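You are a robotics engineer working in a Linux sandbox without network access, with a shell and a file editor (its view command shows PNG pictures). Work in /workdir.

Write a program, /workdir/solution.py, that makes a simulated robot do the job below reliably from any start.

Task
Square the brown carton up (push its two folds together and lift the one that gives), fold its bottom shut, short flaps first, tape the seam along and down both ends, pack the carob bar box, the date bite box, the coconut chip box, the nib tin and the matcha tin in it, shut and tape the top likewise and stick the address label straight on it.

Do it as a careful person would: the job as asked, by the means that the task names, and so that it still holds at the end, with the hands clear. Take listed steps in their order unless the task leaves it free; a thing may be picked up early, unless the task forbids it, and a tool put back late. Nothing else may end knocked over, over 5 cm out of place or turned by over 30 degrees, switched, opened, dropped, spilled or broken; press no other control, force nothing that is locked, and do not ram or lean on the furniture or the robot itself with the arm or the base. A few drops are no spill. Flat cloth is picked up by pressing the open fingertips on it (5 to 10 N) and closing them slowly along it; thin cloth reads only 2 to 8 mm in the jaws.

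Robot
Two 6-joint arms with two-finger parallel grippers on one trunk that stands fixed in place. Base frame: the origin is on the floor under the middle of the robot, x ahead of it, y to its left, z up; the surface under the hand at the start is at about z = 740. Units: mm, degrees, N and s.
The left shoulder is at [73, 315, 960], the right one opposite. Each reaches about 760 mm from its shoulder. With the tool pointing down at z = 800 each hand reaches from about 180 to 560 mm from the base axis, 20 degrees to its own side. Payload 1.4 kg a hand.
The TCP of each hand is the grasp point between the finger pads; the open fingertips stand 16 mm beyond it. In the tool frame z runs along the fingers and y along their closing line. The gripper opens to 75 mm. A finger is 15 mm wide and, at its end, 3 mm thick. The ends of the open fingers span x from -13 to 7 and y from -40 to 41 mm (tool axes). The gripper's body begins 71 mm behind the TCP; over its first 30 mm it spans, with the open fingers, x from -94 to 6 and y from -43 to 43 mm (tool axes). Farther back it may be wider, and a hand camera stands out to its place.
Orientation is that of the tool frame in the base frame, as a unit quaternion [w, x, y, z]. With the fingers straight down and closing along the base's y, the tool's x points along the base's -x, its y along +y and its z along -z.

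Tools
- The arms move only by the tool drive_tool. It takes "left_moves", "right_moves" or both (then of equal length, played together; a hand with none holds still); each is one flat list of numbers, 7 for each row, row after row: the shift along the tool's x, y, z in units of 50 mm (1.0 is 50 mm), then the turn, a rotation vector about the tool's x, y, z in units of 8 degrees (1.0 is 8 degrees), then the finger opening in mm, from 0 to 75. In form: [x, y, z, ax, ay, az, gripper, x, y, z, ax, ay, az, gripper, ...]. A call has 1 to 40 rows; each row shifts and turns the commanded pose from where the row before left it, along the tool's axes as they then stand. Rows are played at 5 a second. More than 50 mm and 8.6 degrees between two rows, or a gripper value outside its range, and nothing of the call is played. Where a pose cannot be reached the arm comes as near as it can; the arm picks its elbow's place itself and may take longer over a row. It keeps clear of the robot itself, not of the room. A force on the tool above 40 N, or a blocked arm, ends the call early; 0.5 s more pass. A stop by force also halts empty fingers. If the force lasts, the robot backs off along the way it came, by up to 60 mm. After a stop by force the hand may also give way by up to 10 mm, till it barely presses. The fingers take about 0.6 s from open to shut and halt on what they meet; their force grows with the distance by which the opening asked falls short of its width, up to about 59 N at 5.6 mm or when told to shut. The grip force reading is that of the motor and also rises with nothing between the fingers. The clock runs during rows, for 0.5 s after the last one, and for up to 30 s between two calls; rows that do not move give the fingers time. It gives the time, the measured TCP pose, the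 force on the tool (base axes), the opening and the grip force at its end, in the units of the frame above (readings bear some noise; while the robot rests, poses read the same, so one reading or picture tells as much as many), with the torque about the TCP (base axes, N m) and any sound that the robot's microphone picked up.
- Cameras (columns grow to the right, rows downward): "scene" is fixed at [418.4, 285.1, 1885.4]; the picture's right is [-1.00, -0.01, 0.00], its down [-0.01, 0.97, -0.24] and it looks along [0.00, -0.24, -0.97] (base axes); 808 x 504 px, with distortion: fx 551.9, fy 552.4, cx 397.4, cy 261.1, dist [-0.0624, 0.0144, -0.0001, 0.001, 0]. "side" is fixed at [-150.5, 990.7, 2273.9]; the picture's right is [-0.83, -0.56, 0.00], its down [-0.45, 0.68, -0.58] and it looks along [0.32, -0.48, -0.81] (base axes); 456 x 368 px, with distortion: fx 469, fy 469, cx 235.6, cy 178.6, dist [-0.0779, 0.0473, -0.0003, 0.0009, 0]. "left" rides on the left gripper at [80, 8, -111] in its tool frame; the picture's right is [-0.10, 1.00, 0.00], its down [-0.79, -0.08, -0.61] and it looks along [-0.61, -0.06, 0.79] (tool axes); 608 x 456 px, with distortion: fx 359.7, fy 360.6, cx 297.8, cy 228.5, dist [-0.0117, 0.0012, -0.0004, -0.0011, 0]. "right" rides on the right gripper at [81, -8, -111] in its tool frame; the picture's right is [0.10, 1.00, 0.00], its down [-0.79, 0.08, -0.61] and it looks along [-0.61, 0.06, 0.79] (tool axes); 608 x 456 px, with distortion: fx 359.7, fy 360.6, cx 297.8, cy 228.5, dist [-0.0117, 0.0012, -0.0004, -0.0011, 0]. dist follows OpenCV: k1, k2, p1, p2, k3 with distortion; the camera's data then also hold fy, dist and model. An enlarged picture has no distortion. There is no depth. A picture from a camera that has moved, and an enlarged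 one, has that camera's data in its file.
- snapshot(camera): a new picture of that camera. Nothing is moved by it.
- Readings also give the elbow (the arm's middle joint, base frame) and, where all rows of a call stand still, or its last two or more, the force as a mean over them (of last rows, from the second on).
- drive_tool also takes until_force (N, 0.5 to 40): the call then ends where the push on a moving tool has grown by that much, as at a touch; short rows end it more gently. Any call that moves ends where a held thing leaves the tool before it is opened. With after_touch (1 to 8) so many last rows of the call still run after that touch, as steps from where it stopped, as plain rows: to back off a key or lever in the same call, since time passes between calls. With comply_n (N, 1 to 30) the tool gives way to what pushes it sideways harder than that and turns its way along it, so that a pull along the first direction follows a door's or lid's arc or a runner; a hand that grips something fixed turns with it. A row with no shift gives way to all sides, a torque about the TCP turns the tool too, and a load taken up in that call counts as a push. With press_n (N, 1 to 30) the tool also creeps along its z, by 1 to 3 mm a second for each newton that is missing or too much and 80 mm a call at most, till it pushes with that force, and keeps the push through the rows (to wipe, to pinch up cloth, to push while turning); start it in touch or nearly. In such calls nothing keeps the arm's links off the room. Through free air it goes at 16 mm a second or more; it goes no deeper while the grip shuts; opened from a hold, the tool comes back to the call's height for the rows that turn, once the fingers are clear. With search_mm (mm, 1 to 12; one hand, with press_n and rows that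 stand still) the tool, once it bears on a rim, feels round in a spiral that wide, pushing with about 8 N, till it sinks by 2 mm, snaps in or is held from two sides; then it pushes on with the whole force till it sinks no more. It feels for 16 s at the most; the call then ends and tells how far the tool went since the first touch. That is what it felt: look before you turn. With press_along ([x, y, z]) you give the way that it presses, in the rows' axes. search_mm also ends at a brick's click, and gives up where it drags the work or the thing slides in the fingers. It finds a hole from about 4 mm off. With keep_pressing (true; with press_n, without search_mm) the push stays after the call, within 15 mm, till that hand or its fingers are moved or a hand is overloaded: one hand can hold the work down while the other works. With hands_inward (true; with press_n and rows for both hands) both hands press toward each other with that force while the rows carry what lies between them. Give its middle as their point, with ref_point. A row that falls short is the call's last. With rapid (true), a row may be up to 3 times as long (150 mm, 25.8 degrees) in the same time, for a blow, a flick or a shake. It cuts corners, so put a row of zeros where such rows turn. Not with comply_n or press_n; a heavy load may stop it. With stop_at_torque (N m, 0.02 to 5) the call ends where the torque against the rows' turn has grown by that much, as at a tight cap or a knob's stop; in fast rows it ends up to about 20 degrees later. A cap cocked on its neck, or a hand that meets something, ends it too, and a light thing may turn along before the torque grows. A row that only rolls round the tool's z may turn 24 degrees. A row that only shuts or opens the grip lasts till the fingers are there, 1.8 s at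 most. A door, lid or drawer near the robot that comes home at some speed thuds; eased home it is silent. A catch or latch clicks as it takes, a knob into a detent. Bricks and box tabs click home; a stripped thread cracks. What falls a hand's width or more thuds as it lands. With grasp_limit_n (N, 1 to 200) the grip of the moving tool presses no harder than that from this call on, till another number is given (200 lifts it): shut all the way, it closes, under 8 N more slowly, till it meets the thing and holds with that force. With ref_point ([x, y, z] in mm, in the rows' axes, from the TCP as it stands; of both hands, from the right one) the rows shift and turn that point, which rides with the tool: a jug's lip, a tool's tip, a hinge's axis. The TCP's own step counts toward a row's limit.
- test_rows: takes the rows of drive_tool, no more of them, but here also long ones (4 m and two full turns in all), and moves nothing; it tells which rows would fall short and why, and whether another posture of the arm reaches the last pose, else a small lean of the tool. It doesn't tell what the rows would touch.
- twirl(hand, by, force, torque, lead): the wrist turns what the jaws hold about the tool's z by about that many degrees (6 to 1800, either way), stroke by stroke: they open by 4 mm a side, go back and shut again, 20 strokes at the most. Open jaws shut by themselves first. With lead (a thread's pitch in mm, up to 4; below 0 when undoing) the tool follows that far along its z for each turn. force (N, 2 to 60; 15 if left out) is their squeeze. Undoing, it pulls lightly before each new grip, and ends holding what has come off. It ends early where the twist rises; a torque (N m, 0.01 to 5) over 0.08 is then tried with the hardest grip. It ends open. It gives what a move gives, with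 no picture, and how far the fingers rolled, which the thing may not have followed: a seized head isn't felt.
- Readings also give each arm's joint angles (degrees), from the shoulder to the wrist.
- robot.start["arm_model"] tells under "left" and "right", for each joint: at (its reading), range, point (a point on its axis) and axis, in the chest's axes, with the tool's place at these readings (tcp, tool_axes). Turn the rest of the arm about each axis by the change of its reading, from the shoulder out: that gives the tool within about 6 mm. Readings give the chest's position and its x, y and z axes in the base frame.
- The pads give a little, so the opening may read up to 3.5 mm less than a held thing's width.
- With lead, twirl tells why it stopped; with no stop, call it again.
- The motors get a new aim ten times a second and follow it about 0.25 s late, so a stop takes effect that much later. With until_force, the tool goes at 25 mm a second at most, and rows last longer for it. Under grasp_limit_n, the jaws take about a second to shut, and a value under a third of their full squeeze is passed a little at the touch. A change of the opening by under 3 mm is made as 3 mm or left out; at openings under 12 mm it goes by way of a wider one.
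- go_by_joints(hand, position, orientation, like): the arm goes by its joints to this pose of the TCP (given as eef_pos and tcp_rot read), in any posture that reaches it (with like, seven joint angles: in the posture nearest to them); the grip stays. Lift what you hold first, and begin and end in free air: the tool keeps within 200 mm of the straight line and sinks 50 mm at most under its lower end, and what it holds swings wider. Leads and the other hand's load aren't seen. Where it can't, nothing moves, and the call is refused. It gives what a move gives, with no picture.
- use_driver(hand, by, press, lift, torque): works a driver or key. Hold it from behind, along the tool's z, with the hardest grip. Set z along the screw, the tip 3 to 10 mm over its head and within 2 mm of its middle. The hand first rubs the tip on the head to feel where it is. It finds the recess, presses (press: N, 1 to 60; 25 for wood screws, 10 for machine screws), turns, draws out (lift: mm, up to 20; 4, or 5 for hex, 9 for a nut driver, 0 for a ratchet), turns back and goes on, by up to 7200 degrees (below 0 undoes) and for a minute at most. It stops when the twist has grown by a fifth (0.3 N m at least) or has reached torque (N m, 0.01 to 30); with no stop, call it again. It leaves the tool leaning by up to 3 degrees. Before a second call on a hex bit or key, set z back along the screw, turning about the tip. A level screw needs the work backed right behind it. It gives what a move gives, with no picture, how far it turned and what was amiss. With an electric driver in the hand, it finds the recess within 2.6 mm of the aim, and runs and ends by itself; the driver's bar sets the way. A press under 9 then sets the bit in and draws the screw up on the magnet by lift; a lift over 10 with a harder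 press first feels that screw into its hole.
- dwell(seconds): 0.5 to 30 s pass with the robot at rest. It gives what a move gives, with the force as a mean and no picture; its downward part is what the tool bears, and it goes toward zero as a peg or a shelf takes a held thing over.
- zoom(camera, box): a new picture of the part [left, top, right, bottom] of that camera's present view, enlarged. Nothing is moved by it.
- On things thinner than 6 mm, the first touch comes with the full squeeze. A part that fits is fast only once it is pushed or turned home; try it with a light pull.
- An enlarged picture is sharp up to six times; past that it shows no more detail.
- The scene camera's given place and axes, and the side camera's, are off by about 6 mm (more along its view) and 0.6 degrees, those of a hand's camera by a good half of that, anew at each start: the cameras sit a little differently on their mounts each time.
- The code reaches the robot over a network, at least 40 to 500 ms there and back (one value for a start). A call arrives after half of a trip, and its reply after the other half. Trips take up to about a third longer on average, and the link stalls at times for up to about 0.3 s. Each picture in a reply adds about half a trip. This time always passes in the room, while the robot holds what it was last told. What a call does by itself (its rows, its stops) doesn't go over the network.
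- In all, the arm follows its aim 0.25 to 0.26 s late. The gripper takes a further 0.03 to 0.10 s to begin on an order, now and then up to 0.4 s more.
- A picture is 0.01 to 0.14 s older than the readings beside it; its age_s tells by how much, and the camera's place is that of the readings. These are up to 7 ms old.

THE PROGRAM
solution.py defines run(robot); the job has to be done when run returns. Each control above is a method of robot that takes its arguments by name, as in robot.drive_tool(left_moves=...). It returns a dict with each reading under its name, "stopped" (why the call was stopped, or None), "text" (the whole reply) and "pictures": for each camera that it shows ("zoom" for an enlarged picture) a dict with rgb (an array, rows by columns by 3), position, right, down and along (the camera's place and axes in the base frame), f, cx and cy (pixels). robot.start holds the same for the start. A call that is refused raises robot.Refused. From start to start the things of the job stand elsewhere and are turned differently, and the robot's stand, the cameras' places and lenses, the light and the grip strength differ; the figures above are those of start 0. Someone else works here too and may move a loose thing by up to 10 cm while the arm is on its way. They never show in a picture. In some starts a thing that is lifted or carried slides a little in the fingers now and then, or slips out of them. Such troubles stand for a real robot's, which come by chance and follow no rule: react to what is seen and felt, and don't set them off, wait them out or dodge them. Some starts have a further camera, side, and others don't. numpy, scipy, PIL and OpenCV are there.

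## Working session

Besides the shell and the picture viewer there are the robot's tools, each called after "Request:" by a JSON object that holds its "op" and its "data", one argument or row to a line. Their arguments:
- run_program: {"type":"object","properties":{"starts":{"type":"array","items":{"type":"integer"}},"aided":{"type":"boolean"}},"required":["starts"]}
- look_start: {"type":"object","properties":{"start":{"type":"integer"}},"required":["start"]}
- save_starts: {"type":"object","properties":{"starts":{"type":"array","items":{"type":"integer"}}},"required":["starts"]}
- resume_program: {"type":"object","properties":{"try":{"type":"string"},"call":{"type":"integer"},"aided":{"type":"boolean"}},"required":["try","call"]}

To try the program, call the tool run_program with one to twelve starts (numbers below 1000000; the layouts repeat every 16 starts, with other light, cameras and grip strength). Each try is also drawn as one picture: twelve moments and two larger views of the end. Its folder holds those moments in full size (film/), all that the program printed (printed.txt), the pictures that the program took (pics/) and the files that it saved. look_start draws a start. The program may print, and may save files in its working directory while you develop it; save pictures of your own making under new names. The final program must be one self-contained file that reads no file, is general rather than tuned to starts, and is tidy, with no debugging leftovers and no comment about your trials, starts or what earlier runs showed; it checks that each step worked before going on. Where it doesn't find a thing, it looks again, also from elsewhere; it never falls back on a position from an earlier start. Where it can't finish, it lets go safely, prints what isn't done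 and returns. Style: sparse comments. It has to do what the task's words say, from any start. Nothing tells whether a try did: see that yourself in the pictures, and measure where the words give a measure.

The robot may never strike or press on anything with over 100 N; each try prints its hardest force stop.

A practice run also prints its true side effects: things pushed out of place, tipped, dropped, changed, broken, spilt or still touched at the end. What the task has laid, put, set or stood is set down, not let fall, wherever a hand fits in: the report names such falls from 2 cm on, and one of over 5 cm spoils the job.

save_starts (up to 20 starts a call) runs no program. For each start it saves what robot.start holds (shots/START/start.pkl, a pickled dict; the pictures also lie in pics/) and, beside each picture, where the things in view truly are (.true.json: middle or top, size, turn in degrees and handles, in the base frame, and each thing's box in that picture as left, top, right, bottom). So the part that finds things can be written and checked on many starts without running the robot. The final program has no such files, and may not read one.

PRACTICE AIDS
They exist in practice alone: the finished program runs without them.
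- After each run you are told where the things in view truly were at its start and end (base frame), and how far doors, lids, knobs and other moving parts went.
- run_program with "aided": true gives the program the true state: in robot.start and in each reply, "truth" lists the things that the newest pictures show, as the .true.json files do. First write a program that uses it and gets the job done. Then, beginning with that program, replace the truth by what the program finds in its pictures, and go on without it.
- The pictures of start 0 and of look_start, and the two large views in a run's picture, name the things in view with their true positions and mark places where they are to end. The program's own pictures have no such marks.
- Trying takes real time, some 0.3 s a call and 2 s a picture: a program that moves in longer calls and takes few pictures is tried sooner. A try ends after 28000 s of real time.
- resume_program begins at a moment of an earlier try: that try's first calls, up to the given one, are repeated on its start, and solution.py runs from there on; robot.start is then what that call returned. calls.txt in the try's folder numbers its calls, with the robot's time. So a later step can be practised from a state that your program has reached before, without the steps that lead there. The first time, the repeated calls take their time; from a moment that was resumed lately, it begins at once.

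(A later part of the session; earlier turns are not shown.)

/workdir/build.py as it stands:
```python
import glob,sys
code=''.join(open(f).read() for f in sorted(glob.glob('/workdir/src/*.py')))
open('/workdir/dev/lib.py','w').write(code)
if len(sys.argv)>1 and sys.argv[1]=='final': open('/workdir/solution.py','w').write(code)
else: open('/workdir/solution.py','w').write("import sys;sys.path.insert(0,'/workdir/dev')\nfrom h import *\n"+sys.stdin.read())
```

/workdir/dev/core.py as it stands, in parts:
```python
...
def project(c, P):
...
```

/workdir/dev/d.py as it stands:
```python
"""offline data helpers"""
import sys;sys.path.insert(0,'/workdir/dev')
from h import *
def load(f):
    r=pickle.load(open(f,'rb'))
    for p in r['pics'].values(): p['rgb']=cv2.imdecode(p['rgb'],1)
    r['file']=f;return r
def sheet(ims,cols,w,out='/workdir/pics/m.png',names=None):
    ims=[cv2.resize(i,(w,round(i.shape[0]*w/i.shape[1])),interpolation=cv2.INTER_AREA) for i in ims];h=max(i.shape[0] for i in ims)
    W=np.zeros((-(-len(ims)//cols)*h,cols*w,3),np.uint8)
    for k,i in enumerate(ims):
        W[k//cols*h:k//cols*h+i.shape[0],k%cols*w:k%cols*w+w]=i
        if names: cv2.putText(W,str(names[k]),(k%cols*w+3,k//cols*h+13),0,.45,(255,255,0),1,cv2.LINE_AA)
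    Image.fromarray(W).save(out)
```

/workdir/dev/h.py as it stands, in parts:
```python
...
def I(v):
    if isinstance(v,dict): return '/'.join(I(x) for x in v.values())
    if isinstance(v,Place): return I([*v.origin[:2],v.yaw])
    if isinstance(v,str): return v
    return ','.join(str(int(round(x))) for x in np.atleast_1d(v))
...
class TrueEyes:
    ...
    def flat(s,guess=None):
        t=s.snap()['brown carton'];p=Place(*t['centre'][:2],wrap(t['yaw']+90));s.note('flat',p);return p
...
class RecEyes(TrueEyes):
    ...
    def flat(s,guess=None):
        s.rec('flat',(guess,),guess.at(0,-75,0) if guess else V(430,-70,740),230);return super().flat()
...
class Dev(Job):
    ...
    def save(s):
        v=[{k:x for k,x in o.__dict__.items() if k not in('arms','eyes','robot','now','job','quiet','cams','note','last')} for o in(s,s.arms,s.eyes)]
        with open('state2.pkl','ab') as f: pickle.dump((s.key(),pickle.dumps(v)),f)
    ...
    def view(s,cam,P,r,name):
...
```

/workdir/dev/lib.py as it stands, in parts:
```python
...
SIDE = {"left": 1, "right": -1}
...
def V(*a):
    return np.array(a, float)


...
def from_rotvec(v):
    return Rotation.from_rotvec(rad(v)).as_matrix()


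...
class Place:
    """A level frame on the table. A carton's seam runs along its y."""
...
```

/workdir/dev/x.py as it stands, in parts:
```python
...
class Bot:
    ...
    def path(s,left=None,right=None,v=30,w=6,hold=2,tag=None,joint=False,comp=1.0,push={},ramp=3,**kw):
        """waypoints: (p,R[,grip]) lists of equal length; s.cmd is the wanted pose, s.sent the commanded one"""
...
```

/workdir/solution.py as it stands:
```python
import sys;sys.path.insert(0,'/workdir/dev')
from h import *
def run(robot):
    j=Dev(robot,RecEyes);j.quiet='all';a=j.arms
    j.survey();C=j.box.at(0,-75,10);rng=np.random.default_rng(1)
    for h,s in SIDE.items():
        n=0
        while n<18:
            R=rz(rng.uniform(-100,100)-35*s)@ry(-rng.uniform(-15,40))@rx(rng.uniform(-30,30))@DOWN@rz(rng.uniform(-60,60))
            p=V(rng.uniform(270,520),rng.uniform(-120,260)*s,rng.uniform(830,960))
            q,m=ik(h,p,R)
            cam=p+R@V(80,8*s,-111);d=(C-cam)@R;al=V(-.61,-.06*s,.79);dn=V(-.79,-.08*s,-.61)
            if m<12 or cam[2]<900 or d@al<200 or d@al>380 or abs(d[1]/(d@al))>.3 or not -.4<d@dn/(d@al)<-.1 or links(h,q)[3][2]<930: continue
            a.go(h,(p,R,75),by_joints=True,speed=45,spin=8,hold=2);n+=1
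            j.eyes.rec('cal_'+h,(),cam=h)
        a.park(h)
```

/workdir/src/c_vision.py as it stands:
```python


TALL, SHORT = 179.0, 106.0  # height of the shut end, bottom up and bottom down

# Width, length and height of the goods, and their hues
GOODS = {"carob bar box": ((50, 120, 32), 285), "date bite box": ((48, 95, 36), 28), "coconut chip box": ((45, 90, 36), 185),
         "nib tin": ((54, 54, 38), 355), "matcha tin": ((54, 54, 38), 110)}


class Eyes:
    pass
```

Request:
{"op": "run_program", "data": {
  "starts": [0,4,9,12],
  "aided": true
}}

```text
start 0: the program ran to its end; ended at 129 s after 87 calls; force stops 0; side effects: none; picture: runs/100_start0/film.png
truly, at the start (base frame, mm): carob bar box middle [330.0, 310.0, 764.0], turned -88.0 degrees; brown carton inside top [448.0, 59.0, 818.0], turned -115.0 degrees; date bite box middle [410.0, 313.0, 766.0], turned -88.0 degrees; coconut chip box middle [485.0, 315.0, 766.0], turned -88.0 degrees; nib tin middle [555.0, 363.0, 767.0], turned -88.0 degrees; matcha tin middle [558.0, 273.0, 767.0], turned -88.0 degrees; address label middle [726.0, -340.0, 815.0], turned -100.0 degrees; brown carton back bottom flap middle [345.0, -59.0, 751.0], turned to 0.0 degrees (shut 90.0, open 0.0); brown carton back wall middle [426.0, -96.0, 751.0], turned to 178.0 degrees (shut 90.0, open 0.0); brown carton front bottom flap middle [408.0, 77.0, 742.0], turned to 0.0 degrees (shut 90.0, open 0.0); brown carton left bottom flap middle [427.0, 107.0, 748.0], turned to 0.0 degrees (shut 90.0, open 0.0); brown carton back top flap middle [506.0, -134.0, 751.0], turned to 0.0 degrees (shut 90.0, open 0.0); brown carton left wall middle [504.0, 72.0, 748.0], turned to 2.0 degrees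 (shut 90.0, open 0.0); brown carton front top flap middle [569.0, 2.0, 742.0], turned to 0.0 degrees (shut 90.0, open 0.0); brown carton left top flap middle [581.0, 36.0, 748.0], turned to 0.0 degrees (shut 90.0, open 0.0); snack board middle [440.0, 314.0, 744.0], turned -88.0 degrees
truly, at the end (base frame, mm): brown carton middle [489.0, 40.0, 742.0], turned -115.0 degrees; carob bar box middle [330.0, 310.0, 764.0], turned -88.0 degrees; brown carton inside top [448.0, 59.0, 818.0], turned -115.0 degrees; date bite box middle [410.0, 313.0, 766.0], turned -88.0 degrees; coconut chip box middle [485.0, 315.0, 766.0], turned -88.0 degrees; nib tin middle [555.0, 363.0, 767.0], turned -88.0 degrees; matcha tin middle [558.0, 273.0, 767.0], turned -88.0 degrees; address label middle [726.0, -340.0, 815.0], turned -100.0 degrees; red tape gun middle [447.0, -353.0, 777.0], turned -4.0 degrees; tape gun board middle [450.0, -347.0, 744.0], turned -104.0 degrees; snack board middle [440.0, 314.0, 744.0], turned -88.0 degrees; brown carton right wall middle [411.0, -128.0, 744.0], turned to 2.0 degrees (shut 90.0, open 0.0); brown carton right bottom flap middle [334.0, -92.0, 744.0], turned to -0.0 degrees (shut 90.0, open 0.0); brown carton right top flap middle [488.0, -164.0, 744.0], turned to -0.0 degrees (shut 90.0, open 0.0); brown carton back wall middle [426.0, -96.0, 751.0], turned to 178.0 degrees (shut 90.0, open 0.0); brown carton left bottom flap middle [427.0, 107.0, 748.0], turned to 0.0 degrees (shut 90.0, open 0.0)
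truly, parts that move: brown carton back bottom flap turns from 90 (shut) to 0 (open) degrees: 0 at the start, 0 to 0 on the way, 0 at the end; brown carton back wall turns from 90 (shut) to 0 (open) degrees: 178 at the start, 178 to 178 on the way, 178 at the end; brown carton front bottom flap turns from 90 (shut) to 0 (open) degrees: 0 at the start, 0 to 0 on the way, 0 at the end; brown carton left bottom flap turns from 90 (shut) to 0 (open) degrees: 0 at the start, 0 to 0 on the way, 0 at the end; brown carton back top flap turns from 90 (shut) to 0 (open) degrees: 0 at the start, 0 to 0 on the way, 0 at the end; brown carton left wall turns from 90 (shut) to 0 (open) degrees: 2 at the start, 2 to 2 on the way, 2 at the end; brown carton front top flap turns from 90 (shut) to 0 (open) degrees: 0 at the start, 0 to 0 on the way, 0 at the end; brown carton left top flap turns from 90 (shut) to 0 (open) degrees: 0 at the start, 0 to 0 on the way, 0 at the end

start 4: the program ran to its end; ended at 133 s after 87 calls; force stops 0; side effects: none; picture: runs/100_start4/film.png
truly, at the start (base frame, mm): brown carton middle [421.0, -58.0, 742.0], turned -78.0 degrees; carob bar box middle [328.0, 232.0, 764.0], turned -95.0 degrees; brown carton inside top [377.0, -67.0, 818.0], turned -78.0 degrees; date bite box middle [408.0, 225.0, 766.0], turned -95.0 degrees; coconut chip box middle [482.0, 218.0, 766.0], turned -95.0 degrees; nib tin middle [558.0, 256.0, 767.0], turned -95.0 degrees; matcha tin middle [550.0, 167.0, 767.0], turned -95.0 degrees; address label middle [706.0, -408.0, 815.0], turned -86.0 degrees; brown carton front bottom flap middle [334.0, -76.0, 742.0], turned to 0.0 degrees (shut 90.0, open 0.0); brown carton left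 bottom flap middle [330.0, -40.0, 748.0], turned to 0.0 degrees (shut 90.0, open 0.0); brown carton left wall middle [414.0, -23.0, 748.0], turned to 2.0 degrees (shut 90.0, open 0.0); brown carton back bottom flap middle [364.0, -222.0, 751.0], turned to 0.0 degrees (shut 90.0, open 0.0); brown carton back wall middle [451.0, -205.0, 751.0], turned to 178.0 degrees (shut 90.0, open 0.0); brown carton left top flap middle [497.0, -6.0, 748.0], turned to 0.0 degrees (shut 90.0, open 0.0); brown carton front top flap middle [508.0, -40.0, 742.0], turned to 0.0 degrees (shut 90.0, open 0.0); brown carton back top flap middle [538.0, -187.0, 751.0], turned to 0.0 degrees (shut 90.0, open 0.0)
truly, at the end (base frame, mm): brown carton middle [421.0, -58.0, 742.0], turned -78.0 degrees; carob bar box middle [328.0, 232.0, 764.0], turned -95.0 degrees; brown carton inside top [377.0, -67.0, 818.0], turned -78.0 degrees; date bite box middle [408.0, 225.0, 766.0], turned -95.0 degrees; coconut chip box middle [482.0, 218.0, 766.0], turned -95.0 degrees; nib tin middle [558.0, 256.0, 767.0], turned -95.0 degrees; matcha tin middle [550.0, 167.0, 767.0], turned -95.0 degrees; address label middle [706.0, -408.0, 815.0], turned -86.0 degrees; brown carton right bottom flap middle [375.0, -256.0, 744.0], turned to -0.0 degrees (shut 90.0, open 0.0); brown carton back bottom flap middle [364.0, -222.0, 751.0], turned to 0.0 degrees (shut 90.0, open 0.0); snack board middle [438.0, 222.0, 744.0], turned -95.0 degrees; brown carton back wall middle [451.0, -205.0, 751.0], turned to 178.0 degrees (shut 90.0, open 0.0); red tape gun middle [466.0, -505.0, 777.0], turned -1.0 degrees; tape gun board middle [468.0, -499.0, 744.0], turned -101.0 degrees; brown carton front bottom flap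 middle [334.0, -76.0, 742.0], turned to 0.0 degrees (shut 90.0, open 0.0); brown carton back top flap middle [538.0, -187.0, 751.0], turned to 0.0 degrees (shut 90.0, open 0.0)
truly, parts that move: brown carton front bottom flap turns from 90 (shut) to 0 (open) degrees: 0 at the start, 0 to 0 on the way, 0 at the end; brown carton left bottom flap turns from 90 (shut) to 0 (open) degrees: 0 at the start, 0 to 0 on the way, 0 at the end; brown carton left wall turns from 90 (shut) to 0 (open) degrees: 2 at the start, 2 to 2 on the way, 2 at the end; brown carton back bottom flap turns from 90 (shut) to 0 (open) degrees: 0 at the start, 0 to 0 on the way, 0 at the end; brown carton back wall turns from 90 (shut) to 0 (open) degrees: 178 at the start, 178 to 178 on the way, 178 at the end; brown carton left top flap turns from 90 (shut) to 0 (open) degrees: 0 at the start, 0 to 0 on the way, 0 at the end; brown carton front top flap turns from 90 (shut) to 0 (open) degrees: 0 at the start, 0 to 0 on the way, 0 at the end; brown carton back top flap turns from 90 (shut) to 0 (open) degrees: 0 at the start, 0 to 0 on the way, 0 at the end

start 9: the program ran to its end; ended at 117 s after 87 calls; force stops 0; side effects: none; picture: runs/100_start9/film.png
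truly, at the start (base frame, mm): brown carton middle [396.0, -24.0, 742.0], turned -99.0 degrees; carob bar box middle [319.0, 270.0, 764.0], turned -92.0 degrees; brown carton inside top [352.0, -18.0, 818.0], turned -99.0 degrees; date bite box middle [399.0, 267.0, 766.0], turned -92.0 degrees; coconut chip box middle [474.0, 265.0, 766.0], turned -92.0 degrees; nib tin middle [547.0, 308.0, 767.0], turned -92.0 degrees; matcha tin middle [544.0, 218.0, 767.0], turned -92.0 degrees; address label middle [749.0, -386.0, 815.0], turned -64.0 degrees; brown carton front bottom flap middle [308.0, -11.0, 742.0], turned to 0.0 degrees (shut 90.0, open 0.0); brown carton left bottom flap middle [317.0, 23.0, 748.0], turned to 0.0 degrees (shut 90.0, open 0.0); brown carton back bottom flap middle [285.0, -159.0, 751.0], turned to 0.0 degrees (shut 90.0, open 0.0); brown carton left wall middle [401.0, 10.0, 748.0], turned to 2.0 degrees (shut 90.0, open 0.0); brown carton back wall middle [373.0, -172.0, 751.0], turned to 178.0 degrees (shut 90.0, open 0.0); brown carton front top flap middle [484.0, -38.0, 742.0], turned to 0.0 degrees (shut 90.0, open 0.0); brown carton left top flap middle [485.0, -3.0, 748.0], turned to 0.0 degrees (shut 90.0, open 0.0); brown carton back top flap middle [461.0, -186.0, 751.0], turned to 0.0 degrees (shut 90.0, open 0.0)
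truly, at the end (base frame, mm): brown carton middle [396.0, -24.0, 742.0], turned -99.0 degrees; carob bar box middle [319.0, 270.0, 764.0], turned -92.0 degrees; brown carton inside top [352.0, -18.0, 818.0], turned -99.0 degrees; date bite box middle [399.0, 267.0, 766.0], turned -92.0 degrees; coconut chip box middle [474.0, 265.0, 766.0], turned -92.0 degrees; nib tin middle [547.0, 308.0, 767.0], turned -92.0 degrees; matcha tin middle [544.0, 218.0, 767.0], turned -92.0 degrees; address label middle [749.0, -386.0, 815.0], turned -64.0 degrees; brown carton right bottom flap middle [283.0, -194.0, 744.0], turned to -0.0 degrees (shut 90.0, open 0.0); brown carton right wall middle [367.0, -207.0, 744.0], turned to 2.0 degrees (shut 90.0, open 0.0); red tape gun middle [451.0, -451.0, 777.0], turned 23.0 degrees; snack board middle [429.0, 266.0, 744.0], turned -92.0 degrees; brown carton back bottom flap middle [285.0, -159.0, 751.0], turned to 0.0 degrees (shut 90.0, open 0.0); brown carton back wall middle [373.0, -172.0, 751.0], turned to 178.0 degrees (shut 90.0, open 0.0); tape gun board middle [451.0, -444.0, 744.0], turned -77.0 degrees; brown carton right top flap middle [451.0, -220.0, 744.0], turned to -0.0 degrees (shut 90.0, open 0.0)
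truly, parts that move: brown carton front bottom flap turns from 90 (shut) to 0 (open) degrees: 0 at the start, 0 to 0 on the way, 0 at the end; brown carton left bottom flap turns from 90 (shut) to 0 (open) degrees: 0 at the start, 0 to 0 on the way, 0 at the end; brown carton back bottom flap turns from 90 (shut) to 0 (open) degrees: 0 at the start, 0 to 0 on the way, 0 at the end; brown carton left wall turns from 90 (shut) to 0 (open) degrees: 2 at the start, 2 to 2 on the way, 2 at the end; brown carton back wall turns from 90 (shut) to 0 (open) degrees: 178 at the start, 178 to 178 on the way, 178 at the end; brown carton front top flap turns from 90 (shut) to 0 (open) degrees: 0 at the start, 0 to 0 on the way, 0 at the end; brown carton left top flap turns from 90 (shut) to 0 (open) degrees: 0 at the start, 0 to 0 on the way, 0 at the end; brown carton back top flap turns from 90 (shut) to 0 (open) degrees: 0 at the start, 0 to 0 on the way, 0 at the end

start 12: the program ran to its end; ended at 125 s after 87 calls; force stops 0; side effects: none; picture: runs/100_start12/film.png
truly, at the start (base frame, mm): brown carton middle [361.0, -111.0, 742.0], turned -66.0 degrees; carob bar box middle [236.0, 232.0, 764.0], turned -89.0 degrees; brown carton inside top [320.0, -129.0, 818.0], turned -66.0 degrees; date bite box middle [316.0, 234.0, 766.0], turned -89.0 degrees; coconut chip box middle [390.0, 236.0, 766.0], turned -89.0 degrees; nib tin middle [461.0, 283.0, 767.0], turned -89.0 degrees; matcha tin middle [463.0, 193.0, 767.0], turned -89.0 degrees; address label middle [657.0, -430.0, 815.0], turned -75.0 degrees; brown carton left bottom flap middle [269.0, -113.0, 748.0], turned to 0.0 degrees (shut 90.0, open 0.0); brown carton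 left wall middle [347.0, -79.0, 748.0], turned to 2.0 degrees (shut 90.0, open 0.0); brown carton front bottom flap middle [279.0, -147.0, 742.0], turned to 0.0 degrees (shut 90.0, open 0.0); brown carton left top flap middle [424.0, -45.0, 748.0], turned to 0.0 degrees (shut 90.0, open 0.0); brown carton front top flap middle [442.0, -76.0, 742.0], turned to 0.0 degrees (shut 90.0, open 0.0); brown carton back bottom flap middle [339.0, -284.0, 751.0], turned to 0.0 degrees (shut 90.0, open 0.0); brown carton back wall middle [421.0, -249.0, 751.0], turned to 178.0 degrees (shut 90.0, open 0.0); brown carton back top flap middle [502.0, -213.0, 751.0], turned to 0.0 degrees (shut 90.0, open 0.0)
truly, at the end (base frame, mm): brown carton middle [361.0, -111.0, 742.0], turned -66.0 degrees; carob bar box middle [236.0, 232.0, 764.0], turned -89.0 degrees; brown carton inside top [320.0, -129.0, 818.0], turned -66.0 degrees; date bite box middle [316.0, 234.0, 766.0], turned -89.0 degrees; coconut chip box middle [390.0, 236.0, 766.0], turned -89.0 degrees; nib tin middle [461.0, 283.0, 767.0], turned -89.0 degrees; matcha tin middle [463.0, 193.0, 767.0], turned -89.0 degrees; address label middle [657.0, -430.0, 815.0], turned -75.0 degrees; brown carton back bottom flap middle [339.0, -284.0, 751.0], turned to 0.0 degrees (shut 90.0, open 0.0); snack board middle [345.0, 235.0, 744.0], turned -89.0 degrees; red tape gun middle [388.0, -513.0, 777.0], turned 8.0 degrees; brown carton back wall middle [421.0, -249.0, 751.0], turned to 178.0 degrees (shut 90.0, open 0.0); tape gun board middle [389.0, -507.0, 744.0], turned -92.0 degrees; brown carton front bottom flap middle [279.0, -147.0, 742.0], turned to 0.0 degrees (shut 90.0, open 0.0); brown carton left bottom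 flap middle [269.0, -113.0, 748.0], turned to 0.0 degrees (shut 90.0, open 0.0); brown carton back top flap middle [502.0, -213.0, 751.0], turned to 0.0 degrees (shut 90.0, open 0.0)
truly, parts that move: brown carton left bottom flap turns from 90 (shut) to 0 (open) degrees: 0 at the start, 0 to 0 on the way, 0 at the end; brown carton left wall turns from 90 (shut) to 0 (open) degrees: 2 at the start, 2 to 2 on the way, 2 at the end; brown carton front bottom flap turns from 90 (shut) to 0 (open) degrees: 0 at the start, 0 to 0 on the way, 0 at the end; brown carton left top flap turns from 90 (shut) to 0 (open) degrees: 0 at the start, 0 to 0 on the way, 0 at the end; brown carton front top flap turns from 90 (shut) to 0 (open) degrees: 0 at the start, 0 to 0 on the way, 0 at the end; brown carton back bottom flap turns from 90 (shut) to 0 (open) degrees: 0 at the start, 0 to 0 on the way, 0 at the end; brown carton back wall turns from 90 (shut) to 0 (open) degrees: 178 at the start, 178 to 178 on the way, 178 at the end; brown carton back top flap turns from 90 (shut) to 0 (open) degrees: 0 at the start, 0 to 0 on the way, 0 at the end
```

```bash
cd /workdir && cat >> dev/d.py <<'E'
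def true_flat(T):
    """precise flat pose from all listed parts"""
    M={'brown carton':(0,0),'front top flap':(89,0),'front bottom flap':(-89,0),'back wall':(0,-150),'back top flap':(89,-150),'back bottom flap':(-89,-150),
       'left wall':(0,35.2),'left top flap':(85,35.2),'left bottom flap':(-85,35.2),'right wall':(0,-185),'right top flap':(85,-185),'right bottom flap':(-85,-185)}
    ks=[k for k in M if k in T];A=np.array([complex(*M[k]) for k in ks]);B=np.array([complex(*T[k]['centre'][:2]) for k in ks])
    r=np.sum((B-B.mean())*np.conj(A-A.mean()));r/=abs(r);o=B.mean()-r*A.mean()
    return Place(o.real,o.imag,deg(np.angle(r)))
def draw(img,c,segs,col=(0,255,0)):
    for a,b in segs:
        P=np.linspace(a,b,12)
        if ((P-c['position'])@c['along']).min()<20: continue
        cv2.polylines(img,[np.round(project(c,P)*8).astype(np.int32)],False,col,1,cv2.LINE_AA,3)
    return img
E
python - <<'E'
import sys;sys.path.insert(0,'/workdir/dev')
from d import *
ims=[]
fs=sorted(glob.glob('runs/100_start4/look_*cal_*.pkl'))
F=true_flat(load(glob.glob('runs/100_start4/look_*flat.pkl')[0])['old']);print(F.origin,F.yaw)
c=[F.at(x,y,11) for x,y in((-125.5,110),(125.5,110),(125.5,-260),(-125.5,-260))]
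segs=[(c[i],c[i-1]) for i in range(4)]+[(F.at(-125,-40,11),F.at(125,-40,11))]
for f in fs[::3]:
    p=list(load(f)['pics'].values())[0];ims.append(draw(p['rgb'].copy(),p,segs))
sheet(ims,4,390)
E
```

```text
[420.9 -57.7 740. ] 11.56481862982956
```

View /workdir/pics/m.png

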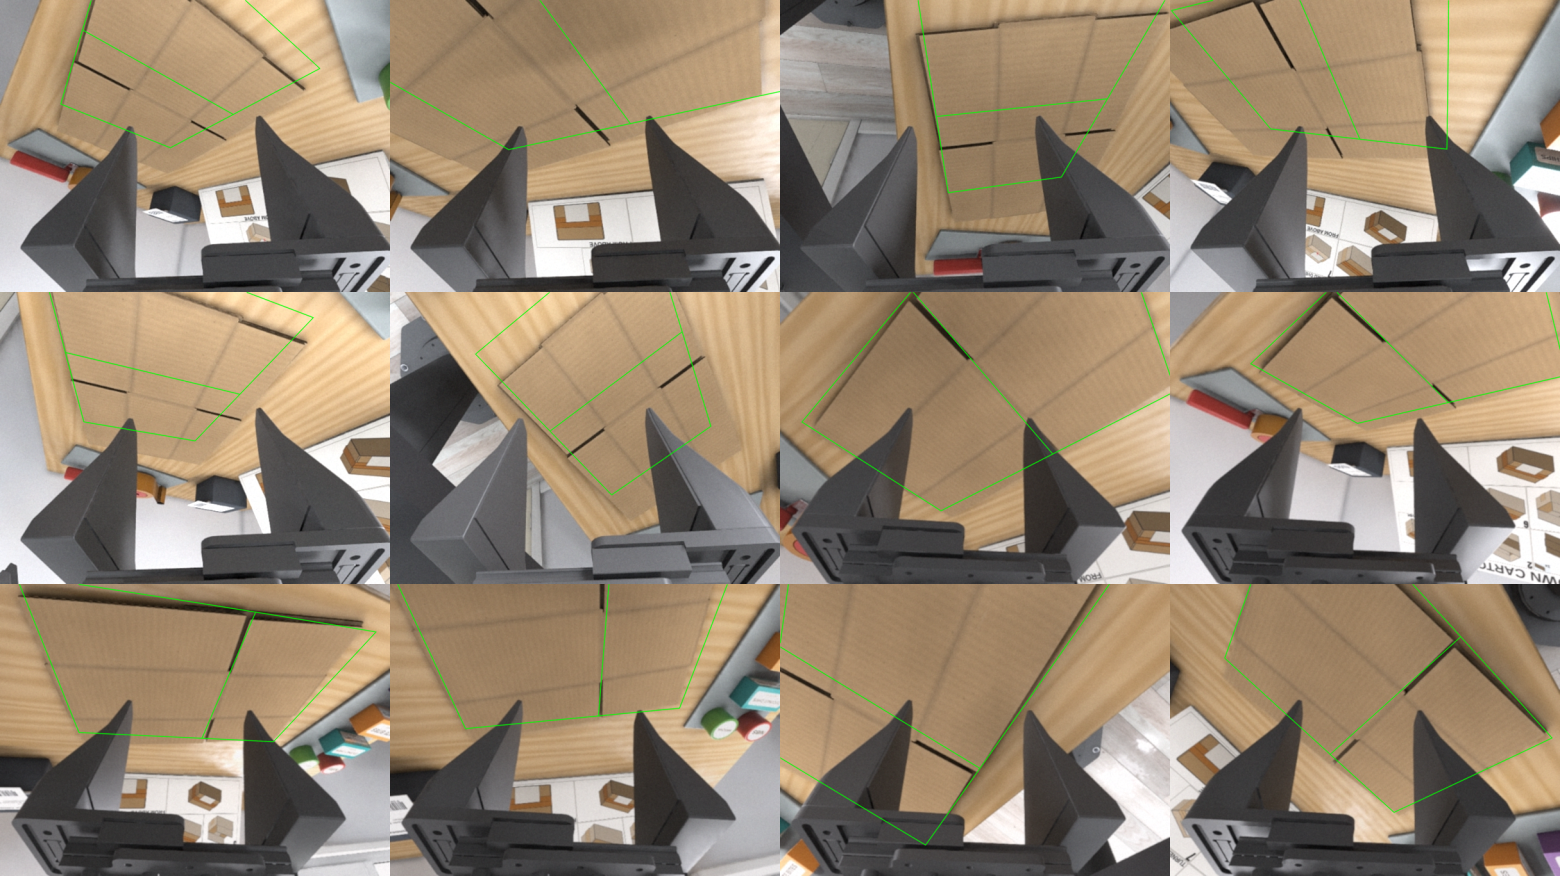

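```bash
cd /workdir && python - <<'E'
import sys;sys.path.insert(0,'/workdir/dev')
from d import *
r=load(sorted(glob.glob('runs/099_start1/look_*_flat.pkl'))[-1]);F=true_flat(r['truth']);c=r['pics']['zoom']
k=3
y,x=np.meshgrid(np.arange(140,-290,-1/k),np.arange(150,-150,-1/k))
P=np.stack([x,y,0*x+11],-1)@F.axes.T+F.origin
uv=project(c,P).astype(np.float32);im=cv2.remap(c['rgb'],uv[...,0],uv[...,1],cv2.INTER_CUBIC)
im=np.clip((im.astype(float)-60)*1.9,0,255).astype(np.uint8)
for v in range(-280,141,20): cv2.putText(im,str(v),((140-v)*k-10,14),0,.35,(255,255,255));im[16:26,(140-v)*k if v<140 else 0]=255
for v in range(-140,141,20): cv2.putText(im,str(v),(12,(150-v)*k+4),0,.35,(255,255,255));im[(150-v)*k,:10]=255
Image.fromarray(im).save('pics/m.png')
E
```

```text
(no output)
```

View /workdir/pics/m.png

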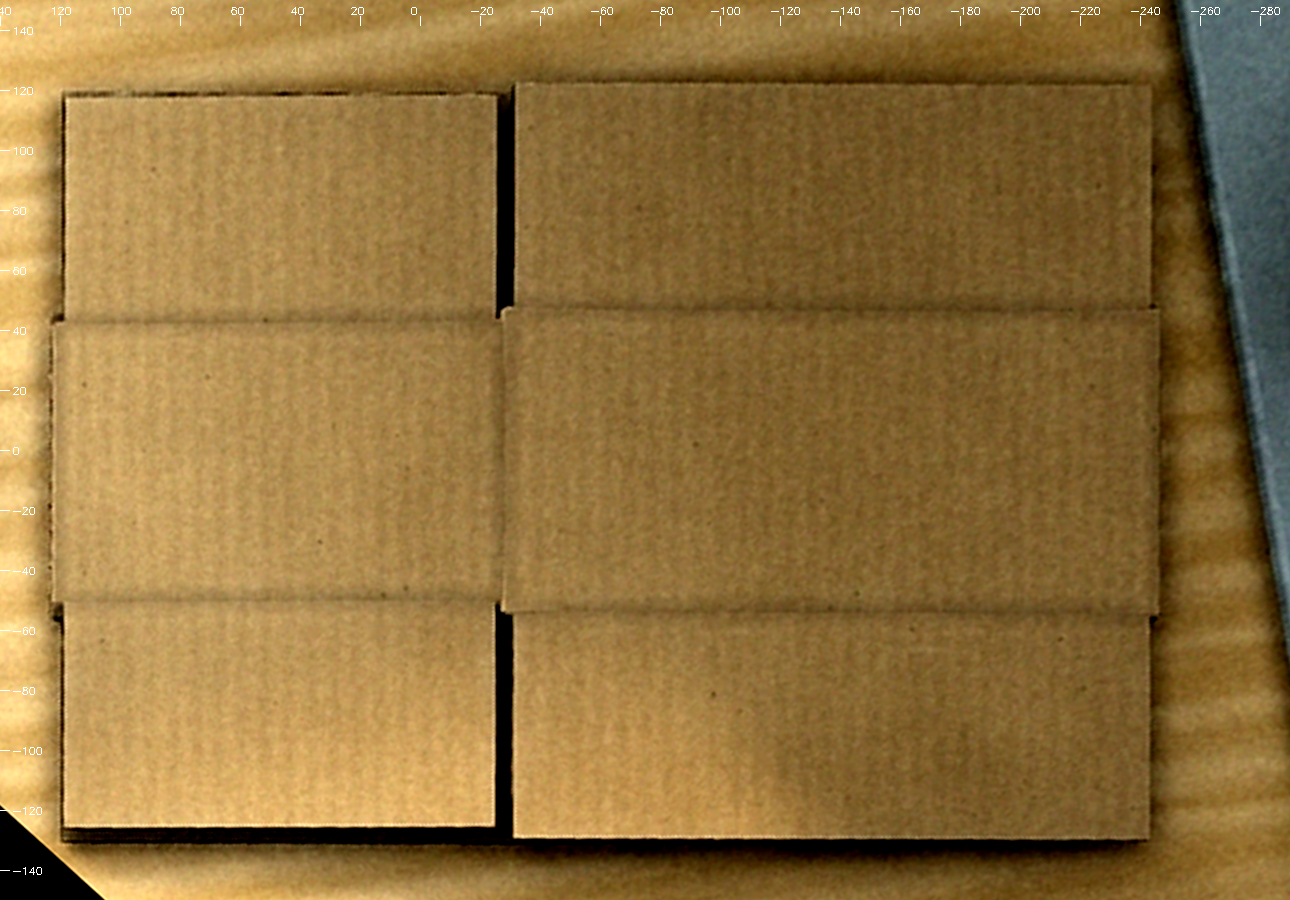

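```bash
cd /workdir && cat > src/c1_view.py <<'E'


class View:
    """A picture with its camera; turn and shift correct the camera's place."""

    def __init__(self, picture, turn=np.eye(3), shift=V(0, 0, 0)):
        self.rgb = picture["rgb"]
        self.size = V(*self.rgb.shape[1::-1])
        self.position = V(*picture["position"]) + shift
        self.axes = turn @ np.array([picture["right"], picture["down"], picture["along"]], float).T
        self.focal, self.centre = V(picture["f"], picture.get("fy") or picture["f"]), V(picture["cx"], picture["cy"])
        self.dist = np.zeros(5) if picture.get("dist") is None else V(*picture["dist"])
        r, g, b = np.log(self.rgb.astype(np.float32) + 6).transpose(2, 0, 1)
        self.colour = np.dstack([(r + g + b) / 3, r - b, 2 * g - r - b])  # brightness, warmth, greenness
        warmth = cv2.blur(self.colour[..., 1], (3, 3))
        brown = (warmth > 0.3) & (np.abs(self.colour[..., 2]) < 0.35)
        self.wood = np.median(warmth[brown]) if brown.any() else 0.6
        grey = cv2.morphologyEx((warmth < 0.5 * self.wood).astype(np.uint8), cv2.MORPH_OPEN, np.ones((13, 13)))
        self.clear = 1 - cv2.dilate(grey, np.ones((9, 9))).astype(np.float32)

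    def project(self, points):
        d = (np.asarray(points, float) - self.position) @ self.axes
        x, y = np.moveaxis(d[..., :2] / np.maximum(d[..., 2:], 1), -1, 0)
        k1, k2, p1, p2, k3 = self.dist
        r = np.minimum(x * x + y * y, 2)
        g = 1 + r * (k1 + r * (k2 + r * k3))
        return self.centre + self.focal * np.stack([x * g + 2 * p1 * x * y + p2 * (r + 2 * x * x),
                                                    y * g + 2 * p2 * x * y + p1 * (r + 2 * y * y)], -1)

    def rays(self, pixels):
        n = (np.asarray(pixels, float) - self.centre) / self.focal
        n = cv2.undistortPoints(n.reshape(-1, 1, 2), np.eye(3), self.dist).reshape(n.shape)
        return n @ self.axes[:, :2].T + self.axes[:, 2]

    def on_plane(self, pixels, z):
        d = self.rays(pixels)
        return self.position + d * ((z - self.position[2]) / np.minimum(d[..., 2:], -1e-3))

    def scale(self, point):
        """Pixels to a millimetre."""
        return self.focal[0] / np.maximum((point - self.position) @ self.axes[:, 2], 1)

    def inside(self, pixels, border=0):
        return np.all((pixels >= border) & (pixels <= self.size - 1 - border), -1)

    def sample(self, image, pixels):
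        flat = pixels.reshape(len(pixels), -1, 2).astype(np.float32)
        values = cv2.remap(image, flat, None, cv2.INTER_LINEAR, borderMode=cv2.BORDER_REPLICATE)
        return values.reshape(pixels.shape[:-1] + image.shape[2:])


def pieces(lines, length=25):
    """Cuts lines (start, end, width) into short pieces. A width above zero means a dark line, else an edge."""
    ends, widths = [], []
    for a, b, width in lines:
        points = np.linspace(a, b, max(1, round(np.linalg.norm(np.subtract(b, a)) / length)) + 1)
        ends += zip(points, points[1:])
        widths += [width] * (len(points) - 1)
    return np.array(ends), V(*widths)


class Match:
    """How strongly a picture shows each piece of a model, at each distance across it. Model maps numbers to pieces."""

    def __init__(self, view, model, widths, numbers, reach, shown=True):
        ends = model(numbers)
        uv = view.project(ends)
        along = uv[:, 1] - uv[:, 0]
        length = np.linalg.norm(along, axis=1)
        self.normal = along[:, ::-1] * V(1, -1) / np.maximum(length, 1e-6)[:, None]
        self.middle, self.reach = uv.mean(1), reach
        self.slope = np.stack([np.sum((view.project(model(numbers + d)).mean(1) - self.middle) * self.normal, 1) / 0.1
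                               for d in 0.1 * np.eye(len(numbers))], 1)
        self.offsets = np.arange(-reach, reach + 1)
        grid = (uv[:, 0, None, None] + np.linspace(0.06, 0.94, 20)[:, None] * along[:, None, None]
                + self.offsets[:, None, None] * self.normal[:, None, None])
        profile = view.sample(view.colour, grid).mean(2)
        sharp, soft = (ndimage.gaussian_filter1d(profile, sigma, axis=1, order=1) for sigma in (0.8, 2.5))
        strength = np.maximum(np.linalg.norm(sharp * V(1, 2, 2), axis=2) - np.linalg.norm(soft * V(1, 2, 2), axis=2), 0)
        strength /= strength + 0.008
        for i in np.flatnonzero(widths):
            sigma = np.clip(0.45 * widths[i] * view.scale(ends[i, 0]), 1, 6)
            dark = np.maximum(ndimage.gaussian_filter1d(profile[i, :, 0], sigma, order=2, truncate=5) * sigma ** 2, 0)
            strength[i] = (dark / (dark + 0.015) if widths[i] < 5 else 3 * dark ** 2 / (dark ** 2 + 0.15 ** 2))
        self.seen = (view.sample(view.clear, grid) * view.inside(grid)).min(2) * ((length > 6) & shown)[:, None]
        self.strength = strength * self.seen

    def at(self, changes, table):
        index = np.clip(np.round(changes @ self.slope.T).astype(int) + self.reach, 0, 2 * self.reach)
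        return table[np.arange(len(table)), index]

    def best(self, changes, blur):
        table = ndimage.gaussian_filter1d(ndimage.maximum_filter1d(self.strength, 2 * int(blur) + 1, axis=1), blur, axis=1)
        return changes[np.argmax(self.at(changes, table).sum(-1))]

    def targets(self, change, sigma):
        """For each piece the distance of the nearest edge, and the trust in it."""
        weight = self.strength ** 3 * np.exp(-0.5 * ((self.offsets - (self.slope @ change)[:, None]) / sigma) ** 2)
        total = weight.sum(1)
        return weight @ self.offsets / (total + 1e-9), total / (total + 0.25)

    def refine(self, spread, lead, sigmas):
        """Change of the numbers that fits best; spread is their uncertainty, lead what they have moved already."""
        change = np.zeros(len(spread))
        for sigma in sigmas:
            target, trust = self.targets(change, sigma)
            J = self.slope * trust[:, None] / 4
            change = np.linalg.solve(J.T @ self.slope + np.diag(spread ** -2.0), J.T @ target - lead / spread ** 2)
        return change

    def score(self):
        near = slice(self.reach - 2, self.reach + 3)
        seen = self.seen[:, self.reach]
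        return np.minimum(self.strength[:, near].max(1), 1) @ seen / max(seen.sum(), 12)


def grid(*axes):
    """All changes within the given (limit, step) pairs."""
    steps = [np.arange(-(limit // step), limit // step + 1) * step for limit, step in axes]
    return np.stack(np.meshgrid(*steps), -1).reshape(-1, len(axes))


def flat_lines():
    def height(y):
        return np.interp(y, [-40, 110], [12.6, 7.2])

    lines = [((-47, 110), (47, 110), 0), ((-51, -260), (51, -260), 0), ((-47, -40), (47, -40), 3)]
    for s in (1, -1):
        lines += [((47 * s, 107), (122 * s, 107), 0), ((51 * s, -257), (126 * s, -257), 0), ((51 * s, -40), (122 * s, -40), 6),
                  ((122 * s, -37), (122 * s, 107), 0), ((126 * s, -257), (126 * s, -43), 0),
                  ((47 * s, -37), (47 * s, 107), 3), ((50.7 * s, -257), (50.7 * s, -43), 3)]
    return pieces([(V(*a, height(a[1])), V(*b, height(b[1])), width) for a, b, width in lines])


FLAT_ENDS, FLAT_WIDTHS = flat_lines()
E
git mv src/c_vision.py src/c2_eyes.py 2>/dev/null || mv src/c_vision.py src/c2_eyes.py
echo | python build.py
cat > dev/cal.py <<'E'
from d import *
def hand_pose(pic,F):
    v=View(pic);W=FLAT_ENDS@F.axes.T+F.origin
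    def model(n): return ((W-v.position)@v.axes-n[3:])@from_rotvec(n[:3])@v.axes.T+v.position
    n=np.zeros(6);m=Match(v,model,FLAT_WIDTHS,n,75)
    n=n+m.best(grid((9,.4),(9,.4),(8,1),(0,1),(0,1),(0,1)),3)
    m=Match(v,model,FLAT_WIDTHS,n,30);n=n+m.best(grid((1.5,.3),(1.5,.3),(2,.5),(0,1),(0,1),(20,4)),2)
    n0=n.copy();n0[3:]=0
    for sig in((6,5,4,4,3),(4,3,2.5,2,2),(2,2,1.5,1.5)):
        m=Match(v,model,FLAT_WIDTHS,n,16);n=n+m.refine(V(3,3,3,15,15,15),n-n0,sig)
    m=Match(v,model,FLAT_WIDTHS,n,16);t,w=m.targets(np.zeros(6),1.5)
    return v,n,m,t,w,W,model
if __name__=='__main__':
  out={}
  for s in(0,4,9,12):
    F=true_flat(load(glob.glob(f'runs/100_start{s}/look_*flat.pkl')[0])['old']);ims=[]
    for h in SIDE:
        rows=[]
        for f in sorted(glob.glob(f'runs/100_start{s}/look_*cal_{h}.pkl')):
            r=load(f);v,n,m,t,w,W,model=hand_pose(r['pics'][h],F)
            rows.append(dict(now=r['now'],pic={k:x for k,x in r['pics'][h].items() if k!='rgb'},n=n,score=m.score(),pts=W.mean(1),ends=W,uv=m.middle+t[:,None]*m.normal,normal=m.normal,w=w))
            im=v.rgb.copy()
            for e in v.project(model(n)): cv2.line(im,*np.round(np.clip(e,-3e3,3e3)).astype(int).tolist(),(0,255,0),1,cv2.LINE_AA)
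            ims.append(im)
        out[s,h]=rows;N=np.array([r['n'] for r in rows]);print(s,h,'med',np.median(N,0),'mad',np.median(abs(N-np.median(N,0)),0),I([100*r['score'] for r in rows]))
    if s==4: sheet(ims[::3],4,390)
  pickle.dump(out,open('dev/cal.pkl','wb'))
E
python dev/cal.py
```

```text
0 left med [ -2.3   0.    0.3 -11.7  -2.8  -4.2] mad [0.8 1.4 1.5 4.1 4.3 3.6] 67,73,71,74,63,63,72,72,67,71,72,65,64,73,46,71,70,69
0 right med [-0.7  0.8  0.   0.4  0.1 -0.2] mad [0.3 0.4 0.2 1.2 1.4 1.5] 62,71,68,70,68,66,71,71,68,68,68,71,69,68,76,68,67,69
4 left med [ 5.1 -2.1  0.5 12.5 -5.6  7.6] mad [1.2 2.3 2.1 4.1 7.4 3. ] 73,71,70,66,78,71,77,74,73,72,71,71,70,76,69,72,70,73
4 right med [ 1.2 -0.4  3.6  2.1 -1.  -1.8] mad [0.5 0.4 0.2 1.9 5.6 1.5] 69,72,73,73,73,71,73,66,62,63,69,72,72,72,68,71,73,72
9 left med [ 2.   0.7 -1.   3.9  0.9 -7. ] mad [0.4 1.1 1.  2.2 3.4 2.4] 68,62,73,73,70,70,69,59,67,67,67,69,70,69,70,70,65,74
9 right med [ 0.   1.1 -0.6 -4.8  1.6  1.3] mad [0.6 0.2 0.2 1.5 2.2 1. ] 66,67,69,71,69,69,74,68,69,70,68,72,73,63,75,72,73,71
12 left med [ -2.6   3.   -3.6 -16.1   0.5   8.7] mad [0.8 1.6 1.5 2.8 3.5 2.4] 70,70,72,69,70,71,72,69,66,68,72,68,69,72,71,67,69,70
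12 right med [-1.5  0.8 -1.5 -2.  -0.2  5.3] mad [0.4 1.2 0.8 2.9 2.3 2.1] 74,76,74,76,76,76,76,78,69,75,73,72,77,74,71,67,75,71
```

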